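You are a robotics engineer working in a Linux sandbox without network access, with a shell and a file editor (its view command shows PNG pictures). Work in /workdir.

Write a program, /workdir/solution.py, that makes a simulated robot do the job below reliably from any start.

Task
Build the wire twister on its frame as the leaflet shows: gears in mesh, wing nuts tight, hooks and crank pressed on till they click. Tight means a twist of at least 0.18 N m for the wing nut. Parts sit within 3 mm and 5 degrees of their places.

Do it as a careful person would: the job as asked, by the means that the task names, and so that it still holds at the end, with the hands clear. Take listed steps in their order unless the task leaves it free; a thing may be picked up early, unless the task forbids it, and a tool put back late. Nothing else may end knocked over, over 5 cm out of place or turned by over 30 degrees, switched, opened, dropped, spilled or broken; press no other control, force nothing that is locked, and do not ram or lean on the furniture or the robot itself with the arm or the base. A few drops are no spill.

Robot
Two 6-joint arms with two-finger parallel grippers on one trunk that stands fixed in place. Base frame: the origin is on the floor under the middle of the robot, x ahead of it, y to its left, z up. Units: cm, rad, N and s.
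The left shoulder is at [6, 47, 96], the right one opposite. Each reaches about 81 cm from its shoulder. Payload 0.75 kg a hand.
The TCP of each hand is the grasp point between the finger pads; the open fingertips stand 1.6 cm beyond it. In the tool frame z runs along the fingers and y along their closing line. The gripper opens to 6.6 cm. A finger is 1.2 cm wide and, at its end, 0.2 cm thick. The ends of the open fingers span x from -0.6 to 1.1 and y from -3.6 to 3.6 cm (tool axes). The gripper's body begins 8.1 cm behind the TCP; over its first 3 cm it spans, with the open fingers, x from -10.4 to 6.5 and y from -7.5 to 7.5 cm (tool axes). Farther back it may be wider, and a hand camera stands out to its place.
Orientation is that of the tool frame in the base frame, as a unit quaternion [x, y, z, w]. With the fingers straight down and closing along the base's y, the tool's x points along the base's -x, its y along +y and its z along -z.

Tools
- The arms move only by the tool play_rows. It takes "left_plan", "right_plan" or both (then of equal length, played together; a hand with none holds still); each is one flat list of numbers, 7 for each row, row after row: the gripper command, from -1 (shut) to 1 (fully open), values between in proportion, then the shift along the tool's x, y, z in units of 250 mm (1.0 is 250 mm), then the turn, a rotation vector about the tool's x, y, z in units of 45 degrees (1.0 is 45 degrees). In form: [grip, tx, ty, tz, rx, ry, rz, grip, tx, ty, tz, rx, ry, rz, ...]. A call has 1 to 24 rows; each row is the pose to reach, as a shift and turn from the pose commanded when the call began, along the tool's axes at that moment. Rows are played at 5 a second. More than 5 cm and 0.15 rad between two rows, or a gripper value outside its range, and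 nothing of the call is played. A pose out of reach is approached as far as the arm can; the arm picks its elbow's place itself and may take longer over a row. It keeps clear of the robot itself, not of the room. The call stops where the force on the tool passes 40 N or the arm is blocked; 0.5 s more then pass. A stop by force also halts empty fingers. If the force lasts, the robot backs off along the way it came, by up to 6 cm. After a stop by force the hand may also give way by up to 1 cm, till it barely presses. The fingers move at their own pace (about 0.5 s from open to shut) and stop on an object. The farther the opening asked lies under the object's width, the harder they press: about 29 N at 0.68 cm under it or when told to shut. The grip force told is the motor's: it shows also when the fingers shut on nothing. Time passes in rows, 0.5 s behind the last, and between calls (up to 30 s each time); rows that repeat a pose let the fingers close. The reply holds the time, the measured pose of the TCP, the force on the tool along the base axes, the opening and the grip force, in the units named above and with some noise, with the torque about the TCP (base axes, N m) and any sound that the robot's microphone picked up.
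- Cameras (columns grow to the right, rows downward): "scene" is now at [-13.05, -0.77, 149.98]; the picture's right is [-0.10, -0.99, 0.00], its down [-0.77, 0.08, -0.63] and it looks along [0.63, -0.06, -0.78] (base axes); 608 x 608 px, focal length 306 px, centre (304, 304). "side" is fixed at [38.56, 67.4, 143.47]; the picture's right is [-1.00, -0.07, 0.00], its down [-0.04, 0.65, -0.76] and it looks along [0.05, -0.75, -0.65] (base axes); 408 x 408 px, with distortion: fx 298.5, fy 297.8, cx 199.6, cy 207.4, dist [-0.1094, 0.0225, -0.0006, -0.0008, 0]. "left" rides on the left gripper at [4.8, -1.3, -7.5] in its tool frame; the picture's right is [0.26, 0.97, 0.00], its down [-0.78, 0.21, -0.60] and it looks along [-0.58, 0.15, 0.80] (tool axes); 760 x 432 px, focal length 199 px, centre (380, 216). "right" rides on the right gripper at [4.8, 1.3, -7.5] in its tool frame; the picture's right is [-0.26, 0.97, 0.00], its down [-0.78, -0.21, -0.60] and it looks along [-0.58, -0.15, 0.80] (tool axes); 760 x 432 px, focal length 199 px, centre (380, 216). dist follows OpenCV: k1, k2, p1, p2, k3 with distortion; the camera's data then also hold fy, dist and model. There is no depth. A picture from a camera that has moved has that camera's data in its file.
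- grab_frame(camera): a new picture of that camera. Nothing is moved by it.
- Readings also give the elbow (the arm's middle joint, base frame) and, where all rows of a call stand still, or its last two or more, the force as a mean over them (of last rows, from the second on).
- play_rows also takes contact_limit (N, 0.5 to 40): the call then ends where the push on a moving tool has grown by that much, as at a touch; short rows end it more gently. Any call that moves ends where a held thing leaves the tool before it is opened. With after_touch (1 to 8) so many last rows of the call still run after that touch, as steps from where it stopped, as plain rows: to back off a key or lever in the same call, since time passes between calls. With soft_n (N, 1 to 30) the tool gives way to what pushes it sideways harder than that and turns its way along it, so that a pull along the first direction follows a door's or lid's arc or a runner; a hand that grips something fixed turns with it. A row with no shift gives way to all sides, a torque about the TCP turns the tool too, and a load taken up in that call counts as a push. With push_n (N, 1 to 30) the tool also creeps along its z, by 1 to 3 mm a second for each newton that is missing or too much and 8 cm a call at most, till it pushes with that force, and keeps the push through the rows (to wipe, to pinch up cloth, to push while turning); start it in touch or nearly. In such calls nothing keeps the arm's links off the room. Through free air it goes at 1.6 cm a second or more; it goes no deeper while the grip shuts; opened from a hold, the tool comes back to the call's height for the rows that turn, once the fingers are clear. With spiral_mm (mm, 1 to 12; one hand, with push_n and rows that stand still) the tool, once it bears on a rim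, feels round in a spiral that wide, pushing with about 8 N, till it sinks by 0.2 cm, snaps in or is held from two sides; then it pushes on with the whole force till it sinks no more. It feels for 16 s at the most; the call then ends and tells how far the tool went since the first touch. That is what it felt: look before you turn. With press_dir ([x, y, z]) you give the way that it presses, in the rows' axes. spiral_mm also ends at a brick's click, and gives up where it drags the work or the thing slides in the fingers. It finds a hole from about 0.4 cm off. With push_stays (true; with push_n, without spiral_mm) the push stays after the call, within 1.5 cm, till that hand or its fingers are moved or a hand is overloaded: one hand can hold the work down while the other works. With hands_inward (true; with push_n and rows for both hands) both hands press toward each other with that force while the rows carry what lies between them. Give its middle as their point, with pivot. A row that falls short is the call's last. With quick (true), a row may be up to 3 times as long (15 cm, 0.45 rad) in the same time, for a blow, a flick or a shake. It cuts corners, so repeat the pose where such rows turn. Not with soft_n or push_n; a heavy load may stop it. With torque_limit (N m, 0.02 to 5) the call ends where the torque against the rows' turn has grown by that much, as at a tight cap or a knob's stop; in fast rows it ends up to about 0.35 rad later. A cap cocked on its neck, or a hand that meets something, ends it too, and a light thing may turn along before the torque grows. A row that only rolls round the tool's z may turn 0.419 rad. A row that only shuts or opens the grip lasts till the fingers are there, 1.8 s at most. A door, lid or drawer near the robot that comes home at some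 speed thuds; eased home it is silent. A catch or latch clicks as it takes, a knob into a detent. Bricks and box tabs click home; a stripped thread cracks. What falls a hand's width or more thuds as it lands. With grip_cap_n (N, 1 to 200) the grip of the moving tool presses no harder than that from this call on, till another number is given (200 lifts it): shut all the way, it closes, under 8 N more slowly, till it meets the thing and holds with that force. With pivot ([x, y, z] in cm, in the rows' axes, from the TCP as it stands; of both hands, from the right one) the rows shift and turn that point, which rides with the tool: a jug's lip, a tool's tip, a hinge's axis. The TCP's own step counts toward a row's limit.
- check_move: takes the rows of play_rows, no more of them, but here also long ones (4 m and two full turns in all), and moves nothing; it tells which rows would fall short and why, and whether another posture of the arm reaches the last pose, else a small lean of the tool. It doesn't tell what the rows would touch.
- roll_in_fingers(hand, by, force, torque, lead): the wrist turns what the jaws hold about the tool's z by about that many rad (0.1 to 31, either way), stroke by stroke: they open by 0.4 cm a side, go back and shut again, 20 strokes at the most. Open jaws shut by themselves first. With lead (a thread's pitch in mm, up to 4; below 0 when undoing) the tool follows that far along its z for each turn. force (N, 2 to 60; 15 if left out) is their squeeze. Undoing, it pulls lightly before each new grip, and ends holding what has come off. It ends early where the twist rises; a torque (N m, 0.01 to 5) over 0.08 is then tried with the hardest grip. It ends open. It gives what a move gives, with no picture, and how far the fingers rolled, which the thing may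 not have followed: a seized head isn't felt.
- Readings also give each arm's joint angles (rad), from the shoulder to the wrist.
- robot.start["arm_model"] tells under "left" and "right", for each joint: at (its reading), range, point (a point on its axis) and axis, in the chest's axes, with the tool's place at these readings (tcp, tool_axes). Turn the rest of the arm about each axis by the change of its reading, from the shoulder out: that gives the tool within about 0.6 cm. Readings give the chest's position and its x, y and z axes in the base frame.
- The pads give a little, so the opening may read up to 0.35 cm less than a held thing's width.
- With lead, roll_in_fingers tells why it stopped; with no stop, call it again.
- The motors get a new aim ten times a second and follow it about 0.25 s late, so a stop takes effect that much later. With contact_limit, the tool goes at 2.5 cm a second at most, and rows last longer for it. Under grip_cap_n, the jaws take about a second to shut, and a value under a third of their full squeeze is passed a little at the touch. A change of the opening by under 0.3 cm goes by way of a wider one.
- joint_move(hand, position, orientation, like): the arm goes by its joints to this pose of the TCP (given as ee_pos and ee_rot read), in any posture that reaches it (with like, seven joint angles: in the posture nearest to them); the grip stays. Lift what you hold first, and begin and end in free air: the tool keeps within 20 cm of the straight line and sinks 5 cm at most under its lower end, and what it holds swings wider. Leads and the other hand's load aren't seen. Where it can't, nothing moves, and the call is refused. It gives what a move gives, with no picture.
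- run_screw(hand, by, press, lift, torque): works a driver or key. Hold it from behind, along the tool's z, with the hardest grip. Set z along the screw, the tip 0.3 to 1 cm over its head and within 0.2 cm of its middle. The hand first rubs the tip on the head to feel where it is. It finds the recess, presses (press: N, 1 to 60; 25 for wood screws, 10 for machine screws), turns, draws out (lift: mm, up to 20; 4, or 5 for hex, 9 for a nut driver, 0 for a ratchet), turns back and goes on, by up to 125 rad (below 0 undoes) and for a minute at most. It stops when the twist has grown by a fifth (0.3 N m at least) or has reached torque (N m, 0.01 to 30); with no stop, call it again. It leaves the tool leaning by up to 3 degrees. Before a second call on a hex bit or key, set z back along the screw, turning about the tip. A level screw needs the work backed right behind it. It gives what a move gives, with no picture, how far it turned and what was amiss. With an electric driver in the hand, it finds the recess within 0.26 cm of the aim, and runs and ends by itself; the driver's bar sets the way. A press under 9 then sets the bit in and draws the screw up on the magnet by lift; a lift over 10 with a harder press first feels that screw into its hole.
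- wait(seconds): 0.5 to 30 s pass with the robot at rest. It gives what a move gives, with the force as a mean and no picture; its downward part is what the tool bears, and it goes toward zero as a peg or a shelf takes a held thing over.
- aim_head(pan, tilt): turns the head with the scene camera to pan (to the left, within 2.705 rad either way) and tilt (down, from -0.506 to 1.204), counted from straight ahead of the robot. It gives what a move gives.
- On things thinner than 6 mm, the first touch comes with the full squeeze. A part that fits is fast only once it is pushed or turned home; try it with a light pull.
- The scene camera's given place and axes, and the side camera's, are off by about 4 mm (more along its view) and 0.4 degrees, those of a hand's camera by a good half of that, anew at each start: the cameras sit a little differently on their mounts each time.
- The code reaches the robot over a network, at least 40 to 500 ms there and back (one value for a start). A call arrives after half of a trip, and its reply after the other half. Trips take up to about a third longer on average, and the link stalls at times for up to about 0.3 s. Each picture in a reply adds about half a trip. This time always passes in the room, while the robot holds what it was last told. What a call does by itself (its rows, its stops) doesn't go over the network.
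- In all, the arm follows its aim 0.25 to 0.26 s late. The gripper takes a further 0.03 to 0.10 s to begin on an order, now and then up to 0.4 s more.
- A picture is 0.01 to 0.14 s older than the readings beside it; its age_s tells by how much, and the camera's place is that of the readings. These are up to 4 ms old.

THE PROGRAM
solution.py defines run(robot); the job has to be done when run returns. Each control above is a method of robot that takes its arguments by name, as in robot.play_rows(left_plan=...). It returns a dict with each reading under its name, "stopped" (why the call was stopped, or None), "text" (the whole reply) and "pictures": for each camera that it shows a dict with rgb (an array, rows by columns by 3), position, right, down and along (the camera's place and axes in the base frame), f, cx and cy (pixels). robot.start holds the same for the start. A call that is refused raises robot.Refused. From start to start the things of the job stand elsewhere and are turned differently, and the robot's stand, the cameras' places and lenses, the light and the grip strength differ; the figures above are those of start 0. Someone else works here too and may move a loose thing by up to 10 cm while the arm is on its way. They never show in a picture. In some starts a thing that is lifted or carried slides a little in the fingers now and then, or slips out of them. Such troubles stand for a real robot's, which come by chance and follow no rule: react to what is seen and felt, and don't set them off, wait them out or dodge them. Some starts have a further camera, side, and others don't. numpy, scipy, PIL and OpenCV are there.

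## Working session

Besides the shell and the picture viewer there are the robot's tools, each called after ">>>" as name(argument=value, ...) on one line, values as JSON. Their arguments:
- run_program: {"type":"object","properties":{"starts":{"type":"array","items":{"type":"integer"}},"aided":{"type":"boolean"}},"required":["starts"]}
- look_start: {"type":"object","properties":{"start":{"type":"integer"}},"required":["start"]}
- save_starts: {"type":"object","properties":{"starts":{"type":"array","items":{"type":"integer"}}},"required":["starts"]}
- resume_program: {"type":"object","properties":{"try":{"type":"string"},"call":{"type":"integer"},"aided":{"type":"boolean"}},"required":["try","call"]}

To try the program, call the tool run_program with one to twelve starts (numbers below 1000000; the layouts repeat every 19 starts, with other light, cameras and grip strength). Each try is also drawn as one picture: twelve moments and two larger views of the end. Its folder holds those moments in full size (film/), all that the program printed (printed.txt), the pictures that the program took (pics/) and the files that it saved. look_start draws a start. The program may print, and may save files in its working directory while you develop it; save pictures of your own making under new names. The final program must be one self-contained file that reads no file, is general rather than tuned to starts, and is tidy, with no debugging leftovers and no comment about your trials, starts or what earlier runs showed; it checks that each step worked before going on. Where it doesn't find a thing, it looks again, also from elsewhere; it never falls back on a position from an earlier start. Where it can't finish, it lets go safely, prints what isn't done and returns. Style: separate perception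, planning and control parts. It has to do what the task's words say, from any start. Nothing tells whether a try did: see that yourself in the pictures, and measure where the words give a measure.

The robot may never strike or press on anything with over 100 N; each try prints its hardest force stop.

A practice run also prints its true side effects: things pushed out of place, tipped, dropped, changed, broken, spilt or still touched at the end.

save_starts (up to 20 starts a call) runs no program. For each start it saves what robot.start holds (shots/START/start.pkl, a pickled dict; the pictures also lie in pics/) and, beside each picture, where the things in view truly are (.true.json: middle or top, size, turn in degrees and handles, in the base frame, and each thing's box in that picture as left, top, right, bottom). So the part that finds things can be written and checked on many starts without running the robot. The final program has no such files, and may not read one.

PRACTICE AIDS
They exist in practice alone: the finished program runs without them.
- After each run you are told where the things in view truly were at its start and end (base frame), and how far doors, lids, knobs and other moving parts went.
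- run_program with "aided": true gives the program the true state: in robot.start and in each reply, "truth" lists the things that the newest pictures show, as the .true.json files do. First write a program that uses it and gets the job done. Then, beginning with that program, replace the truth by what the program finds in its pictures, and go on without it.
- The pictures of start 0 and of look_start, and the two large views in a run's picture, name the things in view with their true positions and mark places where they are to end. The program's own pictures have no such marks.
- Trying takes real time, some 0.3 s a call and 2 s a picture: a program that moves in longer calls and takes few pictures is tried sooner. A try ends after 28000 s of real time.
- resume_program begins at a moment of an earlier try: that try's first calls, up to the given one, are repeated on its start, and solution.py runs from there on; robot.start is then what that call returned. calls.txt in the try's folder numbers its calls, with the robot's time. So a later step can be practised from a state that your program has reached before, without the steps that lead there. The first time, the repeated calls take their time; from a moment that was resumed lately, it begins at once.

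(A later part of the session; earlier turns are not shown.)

```bash
cd /workdir && cat src/g_planning.py
```

```text
# ======================================================================================
# Planning: what is known of the bench
# ======================================================================================

def pillars_at(place, pillars):
    """Rows of x, y, radius and top of upright cylinders, taken from a thing's axes to the base's."""
    return np.array([np.r_[apply(place, (x, y, 0))[:2], radius, place[2, 3] + height]
                     for x, y, radius, height in pillars])


def pillars_of(parts):
    return np.vstack([np.zeros((0, 4))] + [pillars_at(part.place, part.kind.pillars) for part in parts])


def beside(points, pillars):
    """For each point (rows) the level distance to each of these cylinders."""
    return np.linalg.norm(points[:, None, :2] - pillars[:, :2], axis=-1) - pillars[:, 2]


def gaps(points, pillars):
    """For each point the distance to the nearest of these cylinders."""
    return np.maximum(beside(points, pillars), points[:, 2:] - pillars[:, 3]).min(axis=1, initial=np.inf)


class Bench:
    """What is known of the frame, of the parts on it (placed in its axes) and of the loose parts."""
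    MIDDLE = (40, -2)  # a spot that both hands reach with ease

    def __init__(self):
        self.frame, self.table, self.map = None, TABLE_HEIGHT, None
        self.loose, self.built = [], {}
        self.stale = True  # whether the loose parts have to be looked for anew
        self.lost = None  # where the part in work was last known to be
        self.mistaken = []  # parts that a close look did not bear out
        self.mishaps = []  # poses of the tool at which taking a part has failed
        self.stands = np.zeros((0, 4))  # rough cylinders for the rack and the tray
        self.bins = np.zeros((0, 4))

    def stock(self, kind):
        """The loose parts of this kind to choose from; one that has fallen goes first."""
        parts = [part for part in self.loose if part.kind is kind]
        return [part for part in parts if part.astray] or parts

    def wanted(self, kind):
        return kind.count - sum(slot.kind is kind for slot in self.built)

    def lacks(self, kind):
        return sum(part.kind is kind for part in self.loose) < self.wanted(kind)

    def fitted(self, kind):
        return next(part for part in self.built.values() if part.kind is kind)

    def shape(self):
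        return assembly_shape(self.built.values())

    def parts(self):
        return self.loose + [Part(part.kind, self.frame @ part.place) for part in self.built.values()]

    def knows_of(self, stray):
        return any(part.kind is stray.kind and np.linalg.norm(part.middle - stray.middle) < 1.0 for part in self.parts())

    def may_lie_at(self, part):
        """Whether a part can be laid out so, and has not been taken to lie so by mistake before."""
        x, y, _ = (inverse(self.frame) @ part.place)[:3, 3]
        doubts = sum(other.kind is part.kind and spacing(other.place, part.place) < 1 for other in self.mistaken)
        return (abs(x) > 7.0 or abs(y + 1.5) > 9.2) and doubts < 2

    def has_failed_at(self, part):
        return any(spacing(tool, pose(part.middle)) < 2.5 for tool in self.mishaps)

    def strike_off(self, part):
        self.loose.remove(part)
        self.lost = part.place

    def set_stock(self, parts, table_map):
        self.loose, self.stale, self.map, self.bins = parts, False, table_map, table_map.bins()
        stands = [(*part.place[:2, 3], part.kind.stand, part.place[2, 3] + part.kind.depth)
                  for part in parts if part.kind.stand and not part.astray]
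        self.stands = np.vstack([self.stands, np.reshape(stands, (-1, 4))])

    def seat(self, slot):
        """The place of the slot's part in the frame's axes; a gear is turned to mesh with the large one."""
        yaw = 0.0
        if slot.kind in MESHING:
            toward = np.arctan2(slot.spot[1], slot.spot[0])
            phase = (yaw_of(self.fitted(LARGE_GEARS).place) - toward) / LARGE_GEAR.period
            yaw = toward + np.pi + (0.5 - phase) * slot.kind.shape.period
        return pose((*slot.spot, slot.height), about_z(yaw))

    def pillars(self, *clear):
        """The cylinders that all known things fill, but for those at these places."""
        def stays(place):
            return all(np.linalg.norm(place[:2] - other[:2, 3]) > 0.5 for other in clear)

        studs = pillars_at(self.frame, [(x, y, 0.4, STUD_HEIGHT) for x, y in STUDS.values()])
        return np.vstack([DECK, self.bins, pillars_of([part for part in self.parts() if stays(part.place[:, 3])])]
                         + [stud for stud in studs if stays(stud)])

    def board(self):
        """Rough cylinders for the frame's board."""
        return pillars_at(self.frame, slab(*BOARD_SIDES, 0))

    def board_gap(self, points):
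        """The least distance from these points to the frame's board and its foot."""
        x, y, z = apply(inverse(self.frame), points).T
        aside = np.max([BOARD_SIDES[0] - x, x - BOARD_SIDES[1], BOARD_SIDES[2] - y, y - BOARD_SIDES[3]], axis=0)
        return min(np.maximum(aside, z).min(), np.maximum(aside - 0.5, z + BOARD_HEIGHT - 0.6).min())

    def snags(self):
        """The things that are only roughly known."""
        return np.vstack([self.stands, self.board()])

    def heap_height(self, points, radius):
        """For each point the highest that a fallen thing of this radius could rest there."""
        things = np.vstack([self.pillars(), self.snags()])
        return np.where(beside(points, things) < radius, things[:, 3], 0).max(axis=1, initial=self.table)

    def free_spots(self, radius):
        """Bare spots of the table with so much room round them; the open ones near the middle come first."""
        spots, room = self.map.room()
        room = np.minimum(room, beside(spots, np.vstack([self.pillars(), self.board() + (0, 0, 3, 0), np.add(DECK, (0, 0, 8, 0))])).min(axis=1))
        merits = np.minimum(room, radius + 3) - 0.2 * np.linalg.norm(spots[:, :2] - self.MIDDLE, axis=1)
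        best = [index for index in np.argsort(-merits) if room[index] > radius][:500]
        return distinct([Find(merits[index], pose(spots[index])) for index in best], 3.5)


# ======================================================================================
# Planning: the ways of the hands
# ======================================================================================

GRIPPER_BODY = np.array([(x, y, -8.1) for x in (-10.4, -5, 0, 3) for y in np.linspace(-7.5, 7.5, 9)]
                        + [(6.5, y, -8.1) for y in np.linspace(-3.5, 3.5, 5)])
FINGER_SKIN = np.array([a + (b - a) * share for hull in FINGER_HULLS[:2] for a, b in itertools.combinations(hull, 2)
                        for share in (0, 0.25, 0.5, 0.75, 1)])
FINGER_SKIN = np.unique(np.round(FINGER_SKIN / 0.2), axis=0) * 0.2


def hand_points(opening):
    return np.vstack(on_fingers(FINGER_SKIN, opening) + [GRIPPER_BODY])


def posture_cost(model, tool):
    """Nothing for an easy posture, more near a limit or a straight wrist, infinite out of reach."""
    joints = model.joints_for(tool, 1)
    room = min((joints[2] - 0.53) / 0.2, (1.2 - joints[1]) / 0.08, (joints[4] - 0.2) / 0.25,
               (1.75 - joints[4]) / 0.2, (1.9 - abs(joints[3])) / 0.6, (2.8 - abs(joints[5])) / 0.5)
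    return np.inf if room < 0 else (1 - min(room, 1)) ** 2


def within_reach(model, tool, bend=0.55):
    """The pose, drawn in toward the shoulder till the elbow is bent by so much."""
    inward = unit((SHOULDERS[model.side] - tool[:3, 3]) * LEVEL)
    for _ in range(30):
        joints = model.joints_for(tool)
        if joints[2] > bend and joints[1] < 1.19:
            break
        tool = shifted(tool, 0.6 * inward)
    return tool


def lifted(model, tool, height):
    """The pose raised by so much, if at all, without stretching the arm straight."""
    return within_reach(model, raised(tool, height), 0.45) if height > 0 else tool


def viewing_pose(model, target, rotation, distance):
    """A pose from which the camera sees the target just below the fingertips."""
    camera = model.mount()
    ray = camera[:3, :3] @ unit(np.array([0, -0.33, 1]))
    return within_reach(model, pose(target - rotation @ (camera[:3, 3] + distance * ray), rotation))


def straight(start, end, step=2.5):
    """Poses along a straight line, the last steps shorter."""
    change = difference(end, start)
    count = int(max(np.linalg.norm(change[:3]) / step, np.linalg.norm(change[3:]) / 0.09)) + 1
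    return [nudged(start, share * change) for share in eased(count)]


def eased(count):
    return np.r_[np.arange(1, count), count - 0.3, count] / count


def at_least(height):
    """A rule for how high the TCP passes: no lower than this."""
    return lambda tool: max(tool[2, 3], height)


def above_all(bench):
    return at_least(bench.pillars()[:, 3].max() + 6.0)


def just_clear(bench, points):
    """A rule for how high the TCP passes: so that these points of the tool's axes just clear what is below."""
    things = np.vstack([bench.pillars(), bench.snags()])

    def height(tool):
        placed = apply(tool, points)
        least = np.where(beside(placed, things) < 2.0, things[:, 3] + 1.8, 0).max(axis=1, initial=bench.table + 3.2)
        return tool[2, 3] + np.max(least - placed[:, 2])

    return height


def plan_route(model, start, goal, passing_height, step):
    """Joint readings that lead up as far as need be, across by the joints, and down to the goal."""
    up, over = (lifted(model, tool, passing_height(tool) - tool[2, 3]) for tool in (start, goal))
    first, last = model.joints_for(up), model.joints_for(over)
    count = int(max(np.linalg.norm(difference(over, up)[:3]) / step, np.abs(last - first).max() / 0.11)) + 1
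    tools = [model.tool_at(first + share * (last - first)) for share in np.r_[0, eased(count)]]
    heights = np.array([up[2, 3]] + [passing_height(tool) for tool in tools[1:-1]] + [over[2, 3]])
    run = np.cumsum([0] + [spacing(a, b) for a, b in zip(tools, tools[1:])])
    heights = np.max(heights - 0.7 * np.abs(run - run[:, None]), axis=1)
    tools = [lifted(model, tool, height - tool[2, 3]) for tool, height in zip(tools, heights)]
    return [model.joints_for(tool) for tool in straight(start, tools[0]) + tools[1:] + straight(tools[-1], goal)]


# ======================================================================================
# Planning: which hand holds a part, and how
# ======================================================================================

SPARE_OPENING = 1.3
FORK_HEIGHT = 0.8


class Site:
    """The surroundings of a place at which a hand takes a part or sets it down."""

    def __init__(self, bench, place, pillars, width, stray=None):
        def near(rows):
            return rows[beside(place[None, :3, 3], rows)[0] < 18]

        self.bench, self.stray = bench, stray
        self.points = hand_points(min(width + SPARE_OPENING, FULL_OPENING) if width else 0)
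        self.floors = max(bench.table, stray.bottom if stray else 0) + np.where(self.points[:, 2] < -8, 1.2, 0.1)
        self.pillars = near(pillars)
        self.snags = near(bench.snags()) if stray or place[2, 3] < bench.table + 0.35 else np.zeros((0, 4))
        self.mishaps = [tool for tool in bench.mishaps if width and spacing(tool, place) < 4]

    def cost(self, model, tool):
        """How awkward this pose is. The hand must keep off the pillars, and had better keep off the snags."""
        cost = posture_cost(model, tool)
        if np.isfinite(cost):
            cost = max(cost, posture_cost(model, backed(tool, 6)))
        if not np.isfinite(cost):
            return cost
        points = apply(tool, self.points)
        room, rough_room = (gaps(points[points[:, 2] < rows[:, 3].max(initial=0) + 2], rows).min(initial=np.inf)
                            for rows in (self.pillars, self.snags))
        changes = [difference(tool, other) for other in self.mishaps]
        repeats = sum(np.linalg.norm(change[:3]) < 1.5 and np.linalg.norm(change[3:]) < 30 * DEG for change in changes)
        if room < 0.15 or repeats > 1 or np.any(points[:, 2] < self.floors) or (self.stray and self.bench.board_gap(points) < 0.1):
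            return np.inf
        return (cost + 2 * (1 - min(room, 1)) ** 2 + 2 * ramp(-rough_room, -0.7, 1.0) + 3 * repeats
                + 0.1 * wrap(azimuth_of(tool) - bearing(model.side, tool[:3, 3])) ** 2)


def axial_hold(kind, azimuth, tilt):
    """The tool's pose in a part's axes when the pads lie on either side of its axis."""
    rotation = hand_rotation(azimuth, tilt)
    on_axis = BETWEEN_TIPS + [0.6 * np.sin(tilt), 0, 0]
    return pose(np.r_[-(rotation @ on_axis)[:2], kind.tips - (rotation @ FINGER_TIP[1])[2]], rotation)


def azimuth_pairs(side, part, goal, keyed):
    """Azimuths of the hand where it takes the part, and where it sets it down (turned as the goal, if keyed)."""
    kind, here, there = part.kind, bearing(side, part.place[:3, 3]), bearing(side, goal[:3, 3])
    if kind.sideways is None:
        picks = here + np.arange(-150, 151, 10) * DEG
    else:
        along = here + wrap(yaw_of(part.place) + kind.facing - here, np.pi)
        picks = np.unique(np.add.outer(along + np.pi * np.arange(-1, 2), kind.sideways * np.arange(-1, 2)))
    for pick in picks[np.abs(picks - here) < (155 if part.astray else 125) * DEG]:
        places = there + np.arange(-60, 61, 10) * DEG
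        if keyed:
            period = kind.shape.period
            places = there + wrap(pick + yaw_of(goal) - yaw_of(part.place) - there, period) + period * np.arange(-2, 3)
        yield from ((pick, place) for place in places[np.abs(places - there) < 125 * DEG])


@dataclass
class Transfer:
    """How a hand takes a part and sets it down."""
    part: Part
    side: str
    hold: np.ndarray  # the tool's pose in the part's axes
    width: float  # of the part between the fingers
    end: np.ndarray  # the part's pose where it is set down; None where it is only to be turned more upright
    cost: float
    keyed: bool = False  # whether the part has to end turned as its goal is
    held: np.ndarray = None  # the part's pose in the tool's axes, once it is gripped

    @property
    def tilt(self):
        return np.pi - lean_of(self.hold)

    def grasp(self):
        return self.part.place @ self.hold

    def drawn_back(self, tool, distance):
        """The tool's pose on the way by which the open fingers come and go."""
        return tool @ pose(-distance * UP) if self.end is None else backed(tool, distance)

    def arrival(self, goal):
        """The goal, turned as the held part is to arrive there."""
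        yaw = yaw_of(self.end @ self.hold @ self.held)
        if self.keyed:
            yaw += wrap(yaw_of(goal) - yaw, self.part.kind.shape.period)
        return pose(goal[:3, 3], about_z(yaw))

    def load(self):
        """Points round the hand and the part that it holds, in the tool's axes."""
        return np.vstack([hand_points(self.width), apply(self.held, self.part.kind.hull)])


def plan_transfer(model, bench, part, goal, keyed, swing, best=None):
    """The cheapest way for this arm to bring the part upright to the goal, and to turn it there by the swing.

    If it has none that is cheaper than the best so far, that one is returned.
    """
    kind, pillars, ends = part.kind, bench.pillars(part.place, goal), (part.place, goal)
    sites = Site(bench, part.place, pillars, kind.width, part.astray and part), Site(bench, goal, pillars, kind.width)

    @functools.cache
    def rounded_cost(end, degrees, tilt):
        return sites[end].cost(model, ends[end] @ axial_hold(kind, degrees * DEG - yaw_of(ends[end]), tilt))

    def cost(end, azimuth, tilt):
        return rounded_cost(end, 2 * round(azimuth / (2 * DEG)), tilt)

    pairs = list(azimuth_pairs(model.side, part, goal, keyed)) if lean_of(part.place) < 80 * DEG else []
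    for tilt in np.arange(0, 46, 3) * DEG:
        for pick, place in pairs:
            limit, total = best.cost if best else np.inf, 2.5 * tilt ** 2
            if total < limit:
                total += max(cost(1, place, tilt), cost(1, place - swing, tilt))
            if total < limit:
                total += cost(0, pick, tilt)
            if total < limit:
                pick_turn = pick - yaw_of(part.place)
                best = Transfer(part, model.side, axial_hold(kind, pick_turn, tilt), kind.width,
                                pose(goal[:3, 3], about_z(place - pick_turn)), total, keyed)
    return best


def best_transfer(models, bench, parts, goal, keyed, swing=0.0):
    """The cheapest transfer of one of these parts to the goal by one of these arms, or None."""
    best = None
    for part, model in sorted(itertools.product(parts, models), key=lambda pair: span(pair[1].side, pair[0].place)):
        best = plan_transfer(model, bench, part, goal, keyed, swing, best)
    return best


def plan_relay(models, bench, kind, goal, limit):
    """A transfer to a free spot from which the hand nearer the goal takes the part on; None if it costs too much."""
    taker = next(model for model in models if model.side == nearer_side(goal))
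    options, oblong, keyed = [], kind.sideways is not None, kind in KEYED
    spots = bench.free_spots(max(kind.radius + 1, 3))[:20]
    for spot, turned in itertools.product(spots, (0, 30 * DEG, -30 * DEG) if oblong else (0,)):
        stop = spot.place @ pose(rotation=about_z(bearing(taker.side, spot.place[:3, 3]) + turned - kind.facing))
        second = plan_transfer(taker, bench, Part(kind, stop), goal, keyed, kind.swing)
        first = second and best_transfer(models, bench, bench.stock(kind), stop, oblong or kind is COVERS)
        if first and max(first.cost, second.cost) < limit:
            options.append((first.cost + second.cost - 0.1 * spot.score, first))
        if len(options) == 8:
            break
    return min(options, key=lambda option: option[0], default=(0, None))[1]


def lowest_tip(tool, width):
    return apply(tool, np.vstack(on_fingers(FINGER_TIP, width + SPARE_OPENING)))[:, 2].min()


def side_holds(part, table):
    """Tool poses in which the pads lie on one of the part's handles, with the width there and a cost."""
    kind, floor = part.kind, max(table, part.bottom)
    for x, height, width, ways in kind.handles:
        for way, tilt in itertools.product(ways, np.arange(-180, 180, 4) * DEG):
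            rotation = way @ hand_rotation(0, tilt)
            tool = part.place @ pose((x, 0, height) - rotation @ (BETWEEN_TIPS - 0.35 * UP), rotation)
            if abs(tool[2, 1]) < 0.35 and tool[2, 2] < -0.6:
                lift = max(0, floor + 0.2 - lowest_tip(tool, width))
                tool = raised(tool, lift)
                if lift < 0.5 and not in_fingers_way(apply(inverse(tool) @ part.place, kind.outline), width):
                    turning = np.pi - lean_of(rotation) + 4 * abs(rotation[2, 1])
                    yield tool, width, 3 * turning + 2 * lift + 2 * abs(tool[2, 1]) + 3 * (width > 2 * kind.width)


def plan_righting(models, bench, part):
    """How to take a fallen part as nearly from its top as can be, so as to set it down more upright; or None."""
    sites = {width: Site(bench, part.place, bench.pillars(part.place), width, part) for _, _, width, _ in part.kind.handles}
    best = None
    for tool, width, cost in sorted(side_holds(part, bench.table), key=lambda hold: hold[2]):
        for model in models:
            limit = best.cost if best else np.inf
            if cost < limit and (total := cost + sites[width].cost(model, tool)) < limit:
                best = Transfer(part, model.side, inverse(part.place) @ tool, width, None, total)
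    return best


def plan_landing(model, bench, transfer):
    """The pose on a free spot in which to set the held part down, as nearly upright as the hand can turn it.

    Where it will not stand yet, the hand must be able to come back to it leaning the other way.
    """
    kind, best = transfer.part.kind, (np.inf, None)
    outline = apply(transfer.held, kind.outline)
    for spot in bench.free_spots(max(kind.radius + 1, 3)):
        site, point = Site(bench, spot.place, bench.pillars(), transfer.width), spot.place[:3, 3]
        for turned, pitch in itertools.product(np.arange(-120, 121, 20) * DEG, np.arange(-48, 55, 3) * DEG):
            rotation, again = (hand_rotation(bearing(model.side, point) + turned, tilt)
                               for tilt in (pitch, -np.sign(pitch) * 36 * DEG))
            lean = lean_of(rotation @ transfer.held[:3, :3])
            cost = 5 * lean - 0.1 * spot.score
            if cost < best[0]:
                tool = pose(point - rotation @ outline.mean(0), rotation)
                tool = raised(tool, bench.table - min(apply(tool, outline)[:, 2].min(), lowest_tip(tool, transfer.width) - 0.2))
                cost += site.cost(model, tool)
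                if cost < best[0] and lean > 20 * DEG:
                    cost += min(site.cost(model, pose(point + 2.5 * UP, again)), 3)
                best = min(best, (cost, tool @ transfer.held), key=lambda option: option[0])
    if best[1] is None:
        raise Setback(f"there is no room to set a {kind.shape.name} down")
    return best[1]


@dataclass
class Stroke:
    """How a fingertip draws a part away: the tool's pose when it presses on the part, and its shift from there."""
    side: str
    start: np.ndarray
    shift: np.ndarray
    cost: float


def plan_stroke(models, bench, part):
    """How to draw a fallen part out into the open, and toward the hands; None if it is hemmed in."""
    middle, outline = part.middle, apply(part.place, part.kind.outline)
    top = outline[np.linalg.norm(outline[:, :2] - middle[:2], axis=1) < 1.5, 2].max()
    things = np.vstack([bench.pillars(part.place), bench.snags()])
    things, best = things[things[:, 3] > part.bottom + 0.4], None
    site = Site(bench, part.place, bench.pillars(part.place), 0, part)
    for way in ring(1, 0, 16):
        room = np.minimum(beside(middle + np.outer((0, 1, 2, 3.5), way), things).min(axis=1), 3.5)
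        if room[1:].min() < min(room[0], 1.0) or room[-1] < 1.2:
            continue
        for model, turned, tilt in itertools.product(models, np.arange(-60, 61, 30) * DEG, np.arange(0, 46, 5) * DEG):
            rotation = hand_rotation(bearing(model.side, middle) + turned, tilt)
            start = pose(np.r_[middle[:2] - 0.25 * way[:2], top - 0.2] - rotation @ FINGER_TIP[1], rotation)
            cost = 2.5 * tilt ** 2 - room[1:].sum() + 0.2 * np.linalg.norm((middle + 3.5 * way)[:2] - bench.MIDDLE)
            if best is None or cost < best.cost:
                cost += sum(site.cost(model, shifted(start, far * way)) for far in (0, 1.7, 3.5)) / 3
            if cost < (best.cost if best else np.inf):
                best = Stroke(model.side, start, 3.5 * way, cost)
    return best


def plan_fetch(models, bench, slot):
    """The next transfer of a part for this slot, or None; and whether it ends there or on the table."""
    kind, goal = slot.kind, bench.frame @ bench.seat(slot)
    direct = best_transfer(models, bench, bench.stock(kind), goal, kind in KEYED, kind.swing)
    if direct is None or (kind is NUTS and direct.tilt > 20 * DEG and direct.side != nearer_side(goal)):
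        limit = np.inf
    else:
        limit = direct.cost - 2 if not kind.stand else 0
    relay = plan_relay(models, bench, kind, goal, limit) if limit > 1 else None
    transfer = relay or direct or plan_righting(models, bench, bench.stock(kind)[0])
    return transfer, transfer is direct


def fork_pose(position, azimuth, tilt, roll):
    """The tool's pose with its fingertips on either side of a wing nut's hub, rolled clockwise by so much."""
    leaning = hand_rotation(azimuth, tilt)
    rotation = leaning @ about_z(roll)
    between_tips = position + FORK_HEIGHT * UP - 0.6 * np.sin(tilt) * leaning[:, 0]
    return pose(between_tips - rotation @ BETWEEN_TIPS, rotation)


def fork_tilt(model, position, limit):
    """The least tilt at which this arm works at ease on a wing nut, or None."""
    for tilt in np.arange(0, limit + DEG, 3 * DEG):
        if posture_cost(model, fork_pose(position, bearing(model.side, position), tilt, 0)) == 0:
            return tilt
    return None


def working_place(models, bench, slot):
    """Where to slide the frame, sideways over free table, for a hand to stand nearly upright on this wing nut."""
    position = apply(bench.frame, (*slot.spot, slot.height))
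    others, options = np.vstack([bench.stands, bench.bins, pillars_of(bench.loose)]), []
    for model in models:
        way = np.array([0, np.sign(SHOULDERS[model.side][1]), 0])
        far = next((far for far in range(26) if fork_tilt(model, position + far * way, 15 * DEG) is not None), None)
        if far is not None:
            swept = np.vstack([bench.board()[:, :3] * LEVEL + share * far * way for share in (0.5, 1)])
            crowded = far > 0 and gaps(swept, others).min(initial=np.inf) < 1.5
            options.append((crowded, far, shifted(bench.frame, (far + (far > 0)) * way)))
    if not options:
        raise Setback(f"the {slot.name} is out of reach")
    return min(options, key=lambda option: option[:2])[2]
```

```bash
cd /workdir && cat dev.py; cat /tmp/x_inject.py; cat lg.sh f.sh; ls runs
```

```text
# ---------------- development hooks (not part of the final program) ----------------
import resource as _res, pickle as _pk, traceback as _tb, time as _time
np.set_printoptions(precision=2, suppress=True, linewidth=220)
_LOG = open("log.txt", "w"); _N = [0, 0]; _JOB = []; _SHOTS = []; _MOVES = []; _TRUTH = []; _ALL = []; RESUME = None; STOP = 99
def _fmt(a):
    if isinstance(a, np.ndarray) and a.shape == (6,): return "[%.1f %.1f %.1f mm %.1f %.1f %.1f deg]" % (*(a[:3] * 10), *(a[3:] / DEG))
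    if isinstance(a, (float, np.floating)): return "%.2f" % a
    if isinstance(a, (list, tuple)): return "(" + " ".join(map(_fmt, a)) + ")"
    return str(a)
def note(*a, draw=None):
    tag = ""
    if draw is not None:
        shape, view, place = draw; _N[1] += 1; tag = " #%d" % _N[1]
        uv, _ = view.normals(*seen_contour(shape, inverse(view.camera) @ place))
        h = int(np.clip(np.abs(uv - np.median(uv, 0)).max() + 16, 40, 160)); c = np.clip(np.median(uv, 0), 0, view.image.shape[1::-1]).round().astype(int); o = c - h; s = 240 / (2 * h)
        im = cv2.copyMakeBorder(np.clip(view.image, 0, 255).astype("u1")[..., ::-1], 200, 200, 200, 200, 0)[o[1] + 200:o[1] + 200 + 2 * h, o[0] + 200:o[0] + 200 + 2 * h]
        im = cv2.resize((255 * (im / 255.) ** .8).astype("u1"), (240, 240), interpolation=cv2.INTER_CUBIC)
        for p, ok in zip(uv, view.shows(uv)):
            x, y = ((p - o) * s).astype(int)
            if 0 <= x < 240 and 0 <= y < 240: im[y:y + 2, x:x + 1] = (255, 0, 255) if ok else (255, 255, 0)
        im = im[::-1, ::-1].copy(); cv2.putText(im, "%d %s" % (_N[1], a[0]), (2, 12), 0, .42, (0, 255, 255), 1); cv2.imwrite("d%03d.png" % _N[1], im)
        _SHOTS.append(dict(n=_N[1], tag=a[0], shape=shape.name, place=place, camera=view.camera, call=getattr(view, "call", None), side=getattr(view, "side", None), opening=getattr(view, "opening", None)))
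        near = [t for t in _TRUTH if "centre" in t and np.linalg.norm(np.array(t["centre"][:2]) - place[:2, 3]) < 2 and shape.name.split()[-1] in t["name"]]
        if near: t = near[0]; tag += " T(%.1f %.1f %.1f mm yaw %.0f tilt %s)" % (*(10 * (np.r_[t["centre"][:2], t["foot_top_z"][0]] - place[:3, 3])), wrap(t["yaw"] * DEG - yaw_of(place), shape.period or 1e-6) / DEG, t["tilt"])
    _LOG.write("c%d " % _N[0] + " ".join(map(_fmt, a)) + tag + "\n"); _LOG.flush()
class _Counted:
    def __init__(s, r): s._r = r; s.start = r.start; s.Refused = r.Refused
    def __getattr__(s, k):
        f = getattr(s._r, k)
        def g(**kw):
            _N[0] += 1; r = f(**kw)
            extra = [l for l in r.get("text", "").split("\n") if l and not l.startswith(("left_", "right_", "chest", "head", "time", "truth", "stops so far")) and "joints allow" not in l and k != "grab_frame"]
            if r.get("truth"):
                _TRUTH[:] = r["truth"]; _ALL.append((_N[0], r["truth"]))
            if extra: note("  TEXT", k, " | ".join(extra)[:400])
            if "pictures" in r and k == "grab_frame":
                for p in r["pictures"].values(): p["call"] = _N[0]
            return r
        return g
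_view = Shot.view
def _shot_view(s):
    v = _view(s); v.call, v.side, v.opening = s.picture.get("call"), s.model.side, s.opening; return v
Shot.view = _shot_view
_trace = Arm.trace
def _tr(s, path, pushes=None, dwell=2, **k):
    q0 = solve_joints(s.side, s.read); r = _trace(s, path, pushes, dwell, **k)
    _MOVES.append(dict(call=_N[0], side=s.side, q0=q0, target=path[-1], n=len(path), q=solve_joints(s.side, s.read), heading=r[1], push=None if pushes is None else pushes[-1], lag=s.extra_lag.copy(), aim=solve_joints(s.side, s.aim), t=s.reply["time"]))
    return r
Arm.trace = _tr
_init = Job.__init__
def _jinit(s, robot): _JOB.append(s); _init(s, robot)
Job.__init__ = _jinit
import io as _io
_CONST = {id(v): k for k, v in list(globals().items()) if isinstance(v, (Kind, Shape))}; _CONST.update({id(v): 'SLOTS[%d]' % i for i, v in enumerate(SLOTS)})
_CLS = {k: v for k, v in list(globals().items()) if isinstance(v, type) and v.__module__ == Job.__module__}
class _P(_pk.Pickler):
    def persistent_id(s, o):
        if isinstance(o, _Counted): return "robot"
        if isinstance(o, type) and _CLS.get(o.__name__) is o: return o.__name__
        return _CONST.get(id(o))
def _save(job, index):
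    for a in job.hands.values(): a.reply = {k: v for k, v in a.reply.items() if k != "pictures"}
    with open("ck%02d.pkl" % index, "wb") as f: _P(f).dump((_N[0], index, job.__dict__))
    note("CHECKPOINT", index, "t=%.0f cpu=%.0f rss=%d" % (max(a.reply["time"] for a in job.hands.values()), _time.process_time(), _res.getrusage(0).ru_maxrss / 1000))
def _load(robot, blob):
    class U(_pk.Unpickler):
        def persistent_load(s, k): return robot if k == "robot" else eval(k)
    return U(_io.BytesIO(blob)).load()
def _resumed(robot):
    import base64, zlib
    _N[0], index, state = _load(robot, zlib.decompress(base64.b64decode(RESUME)))
    job = Job.__new__(Job); job.__dict__.update(state); _JOB.append(job)
    return job, index + 1
def _run(robot):
    job, first = _resumed(robot) if RESUME else (Job(robot), 0)
    try:
        for index, (step, *arguments) in enumerate(job.steps()):
            if first <= index <= STOP:
                step(*arguments); _save(job, index)
    except (Setback, DeadEnd) as e: note("GAVE UP", e); print("Giving up:", e)
    if STOP == 99: job.leave()
def run(robot):
    try:
        (globals().get("experiment") or _run)(_Counted(robot))
    except Exception:
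        note(_tb.format_exc()); print(_tb.format_exc()[-300:])
    finally:
        j = _JOB[0]
        _pk.dump(dict(truth=_ALL, shots=_SHOTS, moves=_MOVES, frame=j.bench.frame, models={k: (a.model.errors, a.model.mounts) for k, a in j.hands.items()}), open("dev.pkl", "wb"))

def brief(arm, look=True):
    if not look: return ""
    arm.shoot(); near = arm.tool[:2, 3]
    return " ".join("%s %s %s z%s" % (n, t["centre"][:2], t["yaw"], t["foot_top_z"][0]) for n, r in (("nut", 4), ("cover", 14)) for t in _TRUTH if n in t["name"] and np.linalg.norm(np.array(t["centre"][:2]) - near) < r)

_carry = Job.carry; _RNG = []; _DONE = set(); _ODDS = {BUSHES: .15, SMALL_GEARS: .3, LARGE_GEARS: .3, CRANK_GEARS: .3, SLEEVES: .6, COVERS: .3, HOOKS: .8}
def _drop_carry(job, place, height):
    slot, tr = SLOTS[len(job.done)], job.carried; hand = job.hands[tr.side]
    if not _RNG: _RNG.append(np.random.default_rng(int(abs(hand.robot.start["left_ee_pos"][0]) * 100) + 1))
    rng = _RNG[0]
    if slot not in _DONE and place[2, 3] > job.bench.table + .5:
        _DONE.add(slot)
        if rng.random() < _ODDS.get(slot.kind, .95) and hand.holds(tr.width):
            goal = raised(place @ inverse(tr.held), height); rule = just_clear(job.bench, tr.load())
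            share = rng.choice([0, rng.uniform(.25, .6), rng.uniform(.6, .95), 1], p=[.15, .3, .35, .2])
            tool = between(hand.tool, goal, share); kick = 0
            if rng.random() < .5 and slot.kind is not COVERS:
                for k in (-40, -30, 30, -20, 20):
                    t = tool @ pose(rotation=about_y(-k * DEG))
                    if posture_cost(hand.model, raised(t, 3)) < 1 and t[2, 2] < -.68: tool, kick = t, k; break
            if share: tool = raised(tool, max(0, rule(tool) - tool[2, 3]))
            way = unit((goal - hand.tool)[:3, 3] * LEVEL)
            hand.travel(within_reach(hand.model, tool), rule, 2.5)
            note("INJECT", slot.name, share, kick, (hand.tool @ tr.held)[:3, 3])
            hand.grip = tr.width + 1.6; hand.move(within_reach(hand.model, shifted(hand.tool, 1.5 * way * (0 < share < 1) + 1.0 * UP)), step=1.5)
            hand.move(raised(hand.tool, 2.5)); hand.set_grip(0)
    return _carry(job, place, height)
Job.carry = _drop_carry
#!/bin/bash
# ./lg.sh RUN [from-call] [to-call]: compact log
awk -v a=${2:-0} -v b=${3:-99999} '{n=substr($1,2)+0; if ($1 !~ /^c[0-9]+$/ || (n>=a && n<=b)) print}' /workdir/runs/$1/log.txt | grep -v "stock" | sed 's/ -\?0\.[0-3] -\?0\.[0-3] -\?0\.[0-3] deg//g; s/ mm\]/]/g; s/ mm yaw -\?0 tilt 0//; s/  */ /g; s/-0\.0\b/0/g; s/\b0\./\./g' | cut -c1-220
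#!/bin/bash
# compact recovery log: ./f.sh RUN [from to]
./lg.sh "$@" | grep -v "^c[0-9]* \(frame [.0-9]\|mouth\|lowered\|pressed\|large \|drawn\|rubbed\|wiggled\|fork\|swung\|on stud\|held\|CHECK\|slot\)\|held thing left\|torque grew" | awk '{k=$1 $2 $4; if (k!=p) print; p=k}' | sed 's/ mm yaw -\?[0-9]*//; s/ has slipped out of the fingers/ slipped/' | cut -c1-165
002_start1
003_start0
004_start0
005_start0
005_start16
005_start2
005_start9
006_start0
006_start2
006_start7
007_start0
007_start2
008_start2
009_start0
010_start0
011_start0
011_start11
011_start13
011_start3
011_start4
011_start8
012_start0
012_start3
013_start0
013_start3
014_start0
015_start0
016_start0
016_start4
017_start0
017_start4
018_start0
019_start0
020_start0
021_start0
022_start0
023_start0
024_start0
025_start0
026_start0
027_start0
028_start0
029_start0
030_start0
031_start20
031_start21
031_start22
031_start23
031_start24
031_start25
031_start26
031_start27
031_start28
031_start29
031_start30
031_start31
032_start0
033_start32
033_start33
033_start34
033_start35
033_start36
033_start37
033_start38
033_start39
033_start40
033_start41
033_start42
033_start43
034_start44
034_start45
034_start46
035_start32
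035_start33
035_start34
035_start36
035_start40
035_start41
035_start43
035_start45
036_start47
036_start48
036_start49
036_start50
037_start51
037_start52
037_start53
037_start54
```

```bash
cd /workdir && ./f.sh 037_start53 420 470 | head -40; echo ------; ./f.sh 037_start52 120 160 | head -30; grep CHECKPOINT runs/037_start53/log.txt | tail -2;  grep CHECKPOINT runs/037_start52/log.txt | tail -2; sed -n 440,452p runs/037_start53/calls.txt; sed -n 132,142p runs/037_start52/calls.txt
```

```text
c420 look 1.01 [-.4 .1 0 mm .0 0 .5 deg] #101 T(-6.3 -6.3 -.1 tilt 0)
c422 hover 1.04 [.3 0 -.8] #102 T(-6.6 -6.3 .8 tilt 0)
c425 closed 3.48 [.6 .7 -.6] [.38 .04 2.32]
c427 INJECT near wing nut .77 30 [49.1 -9.28 82.49]
c430 SETBACK a wing nut slipped
c447 hints wing nut [50.47 -9.52 76.01] ((.38 [ 50.47 -13.27 74.91]) (.33 [ 47.97 -12.02 79.71]) (.30 [48.22 -8.52 74.91]) (.27 [44.47 -.52 82.71]))
c455 stray [ 50.47 -13.27 74.91] .80 80.46 [ 51.47 -13.21 75.68] #108
c455 SETBACK no hand can take hold of a wing nut
c469 hints wing nut [ 51.47 -13.21 76.01] ((.39 [ 50.47 -13.46 74.91]) (.30 [ 48.22 -10.71 77.31]) (.29 [ 48.47 -15.21 82.71]) (.25 [49.22 -7.21 78.51]))
------
c120 closed 1.84 [-.1 -.1 -1.6] [1.51 . 2.68]
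c122 INJECT near bush .48 0 [43.62 5.61 77.38]
c125 SETBACK a bush slipped
c139 hints bush [44.45 4.17 75.95] ((.60 [44.2 1.67 74.85]) (.22 [49.2 2.92 79.05]) (.21 [52.7 2.67 76.65]) (.19 [49.95 -1.08 77.25]))
c147 stray [44.2 1.67 74.85] 1.05 178.79 [44.28 1.65 75.77] #22 T(4.2 2.5 -17.7 tilt 180)
c147 PLAN bush left [132. -21.48 46.81] 7.53 [44.28 1.65 75.77] False
c149 look .34 [1.7 -.6 0] #25 T(2.4 3.1 -17.7 tilt 180)
c149 SETBACK a bush is not where it was seen
c397 CHECKPOINT 13 t=947 cpu=169 rss=318
c416 CHECKPOINT 14 t=988 cpu=174 rss=318
c112 CHECKPOINT 4 t=271 cpu=47 rss=327
c361 CHECKPOINT 5 t=996 cpu=236 rss=327
440 1048.5 s play_rows
441 1049.8 s play_rows
442 1049.9 s grab_frame
443 1055.6 s play_rows
444 1057.3 s play_rows
445 1057.5 s grab_frame
446 1062.2 s play_rows
447 1062.3 s grab_frame
448 1066.7 s play_rows
449 1066.8 s grab_frame
450 1072.5 s play_rows
451 1073.6 s play_rows
452 1073.8 s grab_frame
132 313.8 s joint_move
133 318.4 s play_rows
134 318.6 s grab_frame
135 324.4 s play_rows
136 326.3 s play_rows
137 326.5 s grab_frame
138 331.4 s play_rows
139 331.6 s grab_frame
140 336.2 s play_rows
141 336.4 s grab_frame
142 342.3 s play_rows
```

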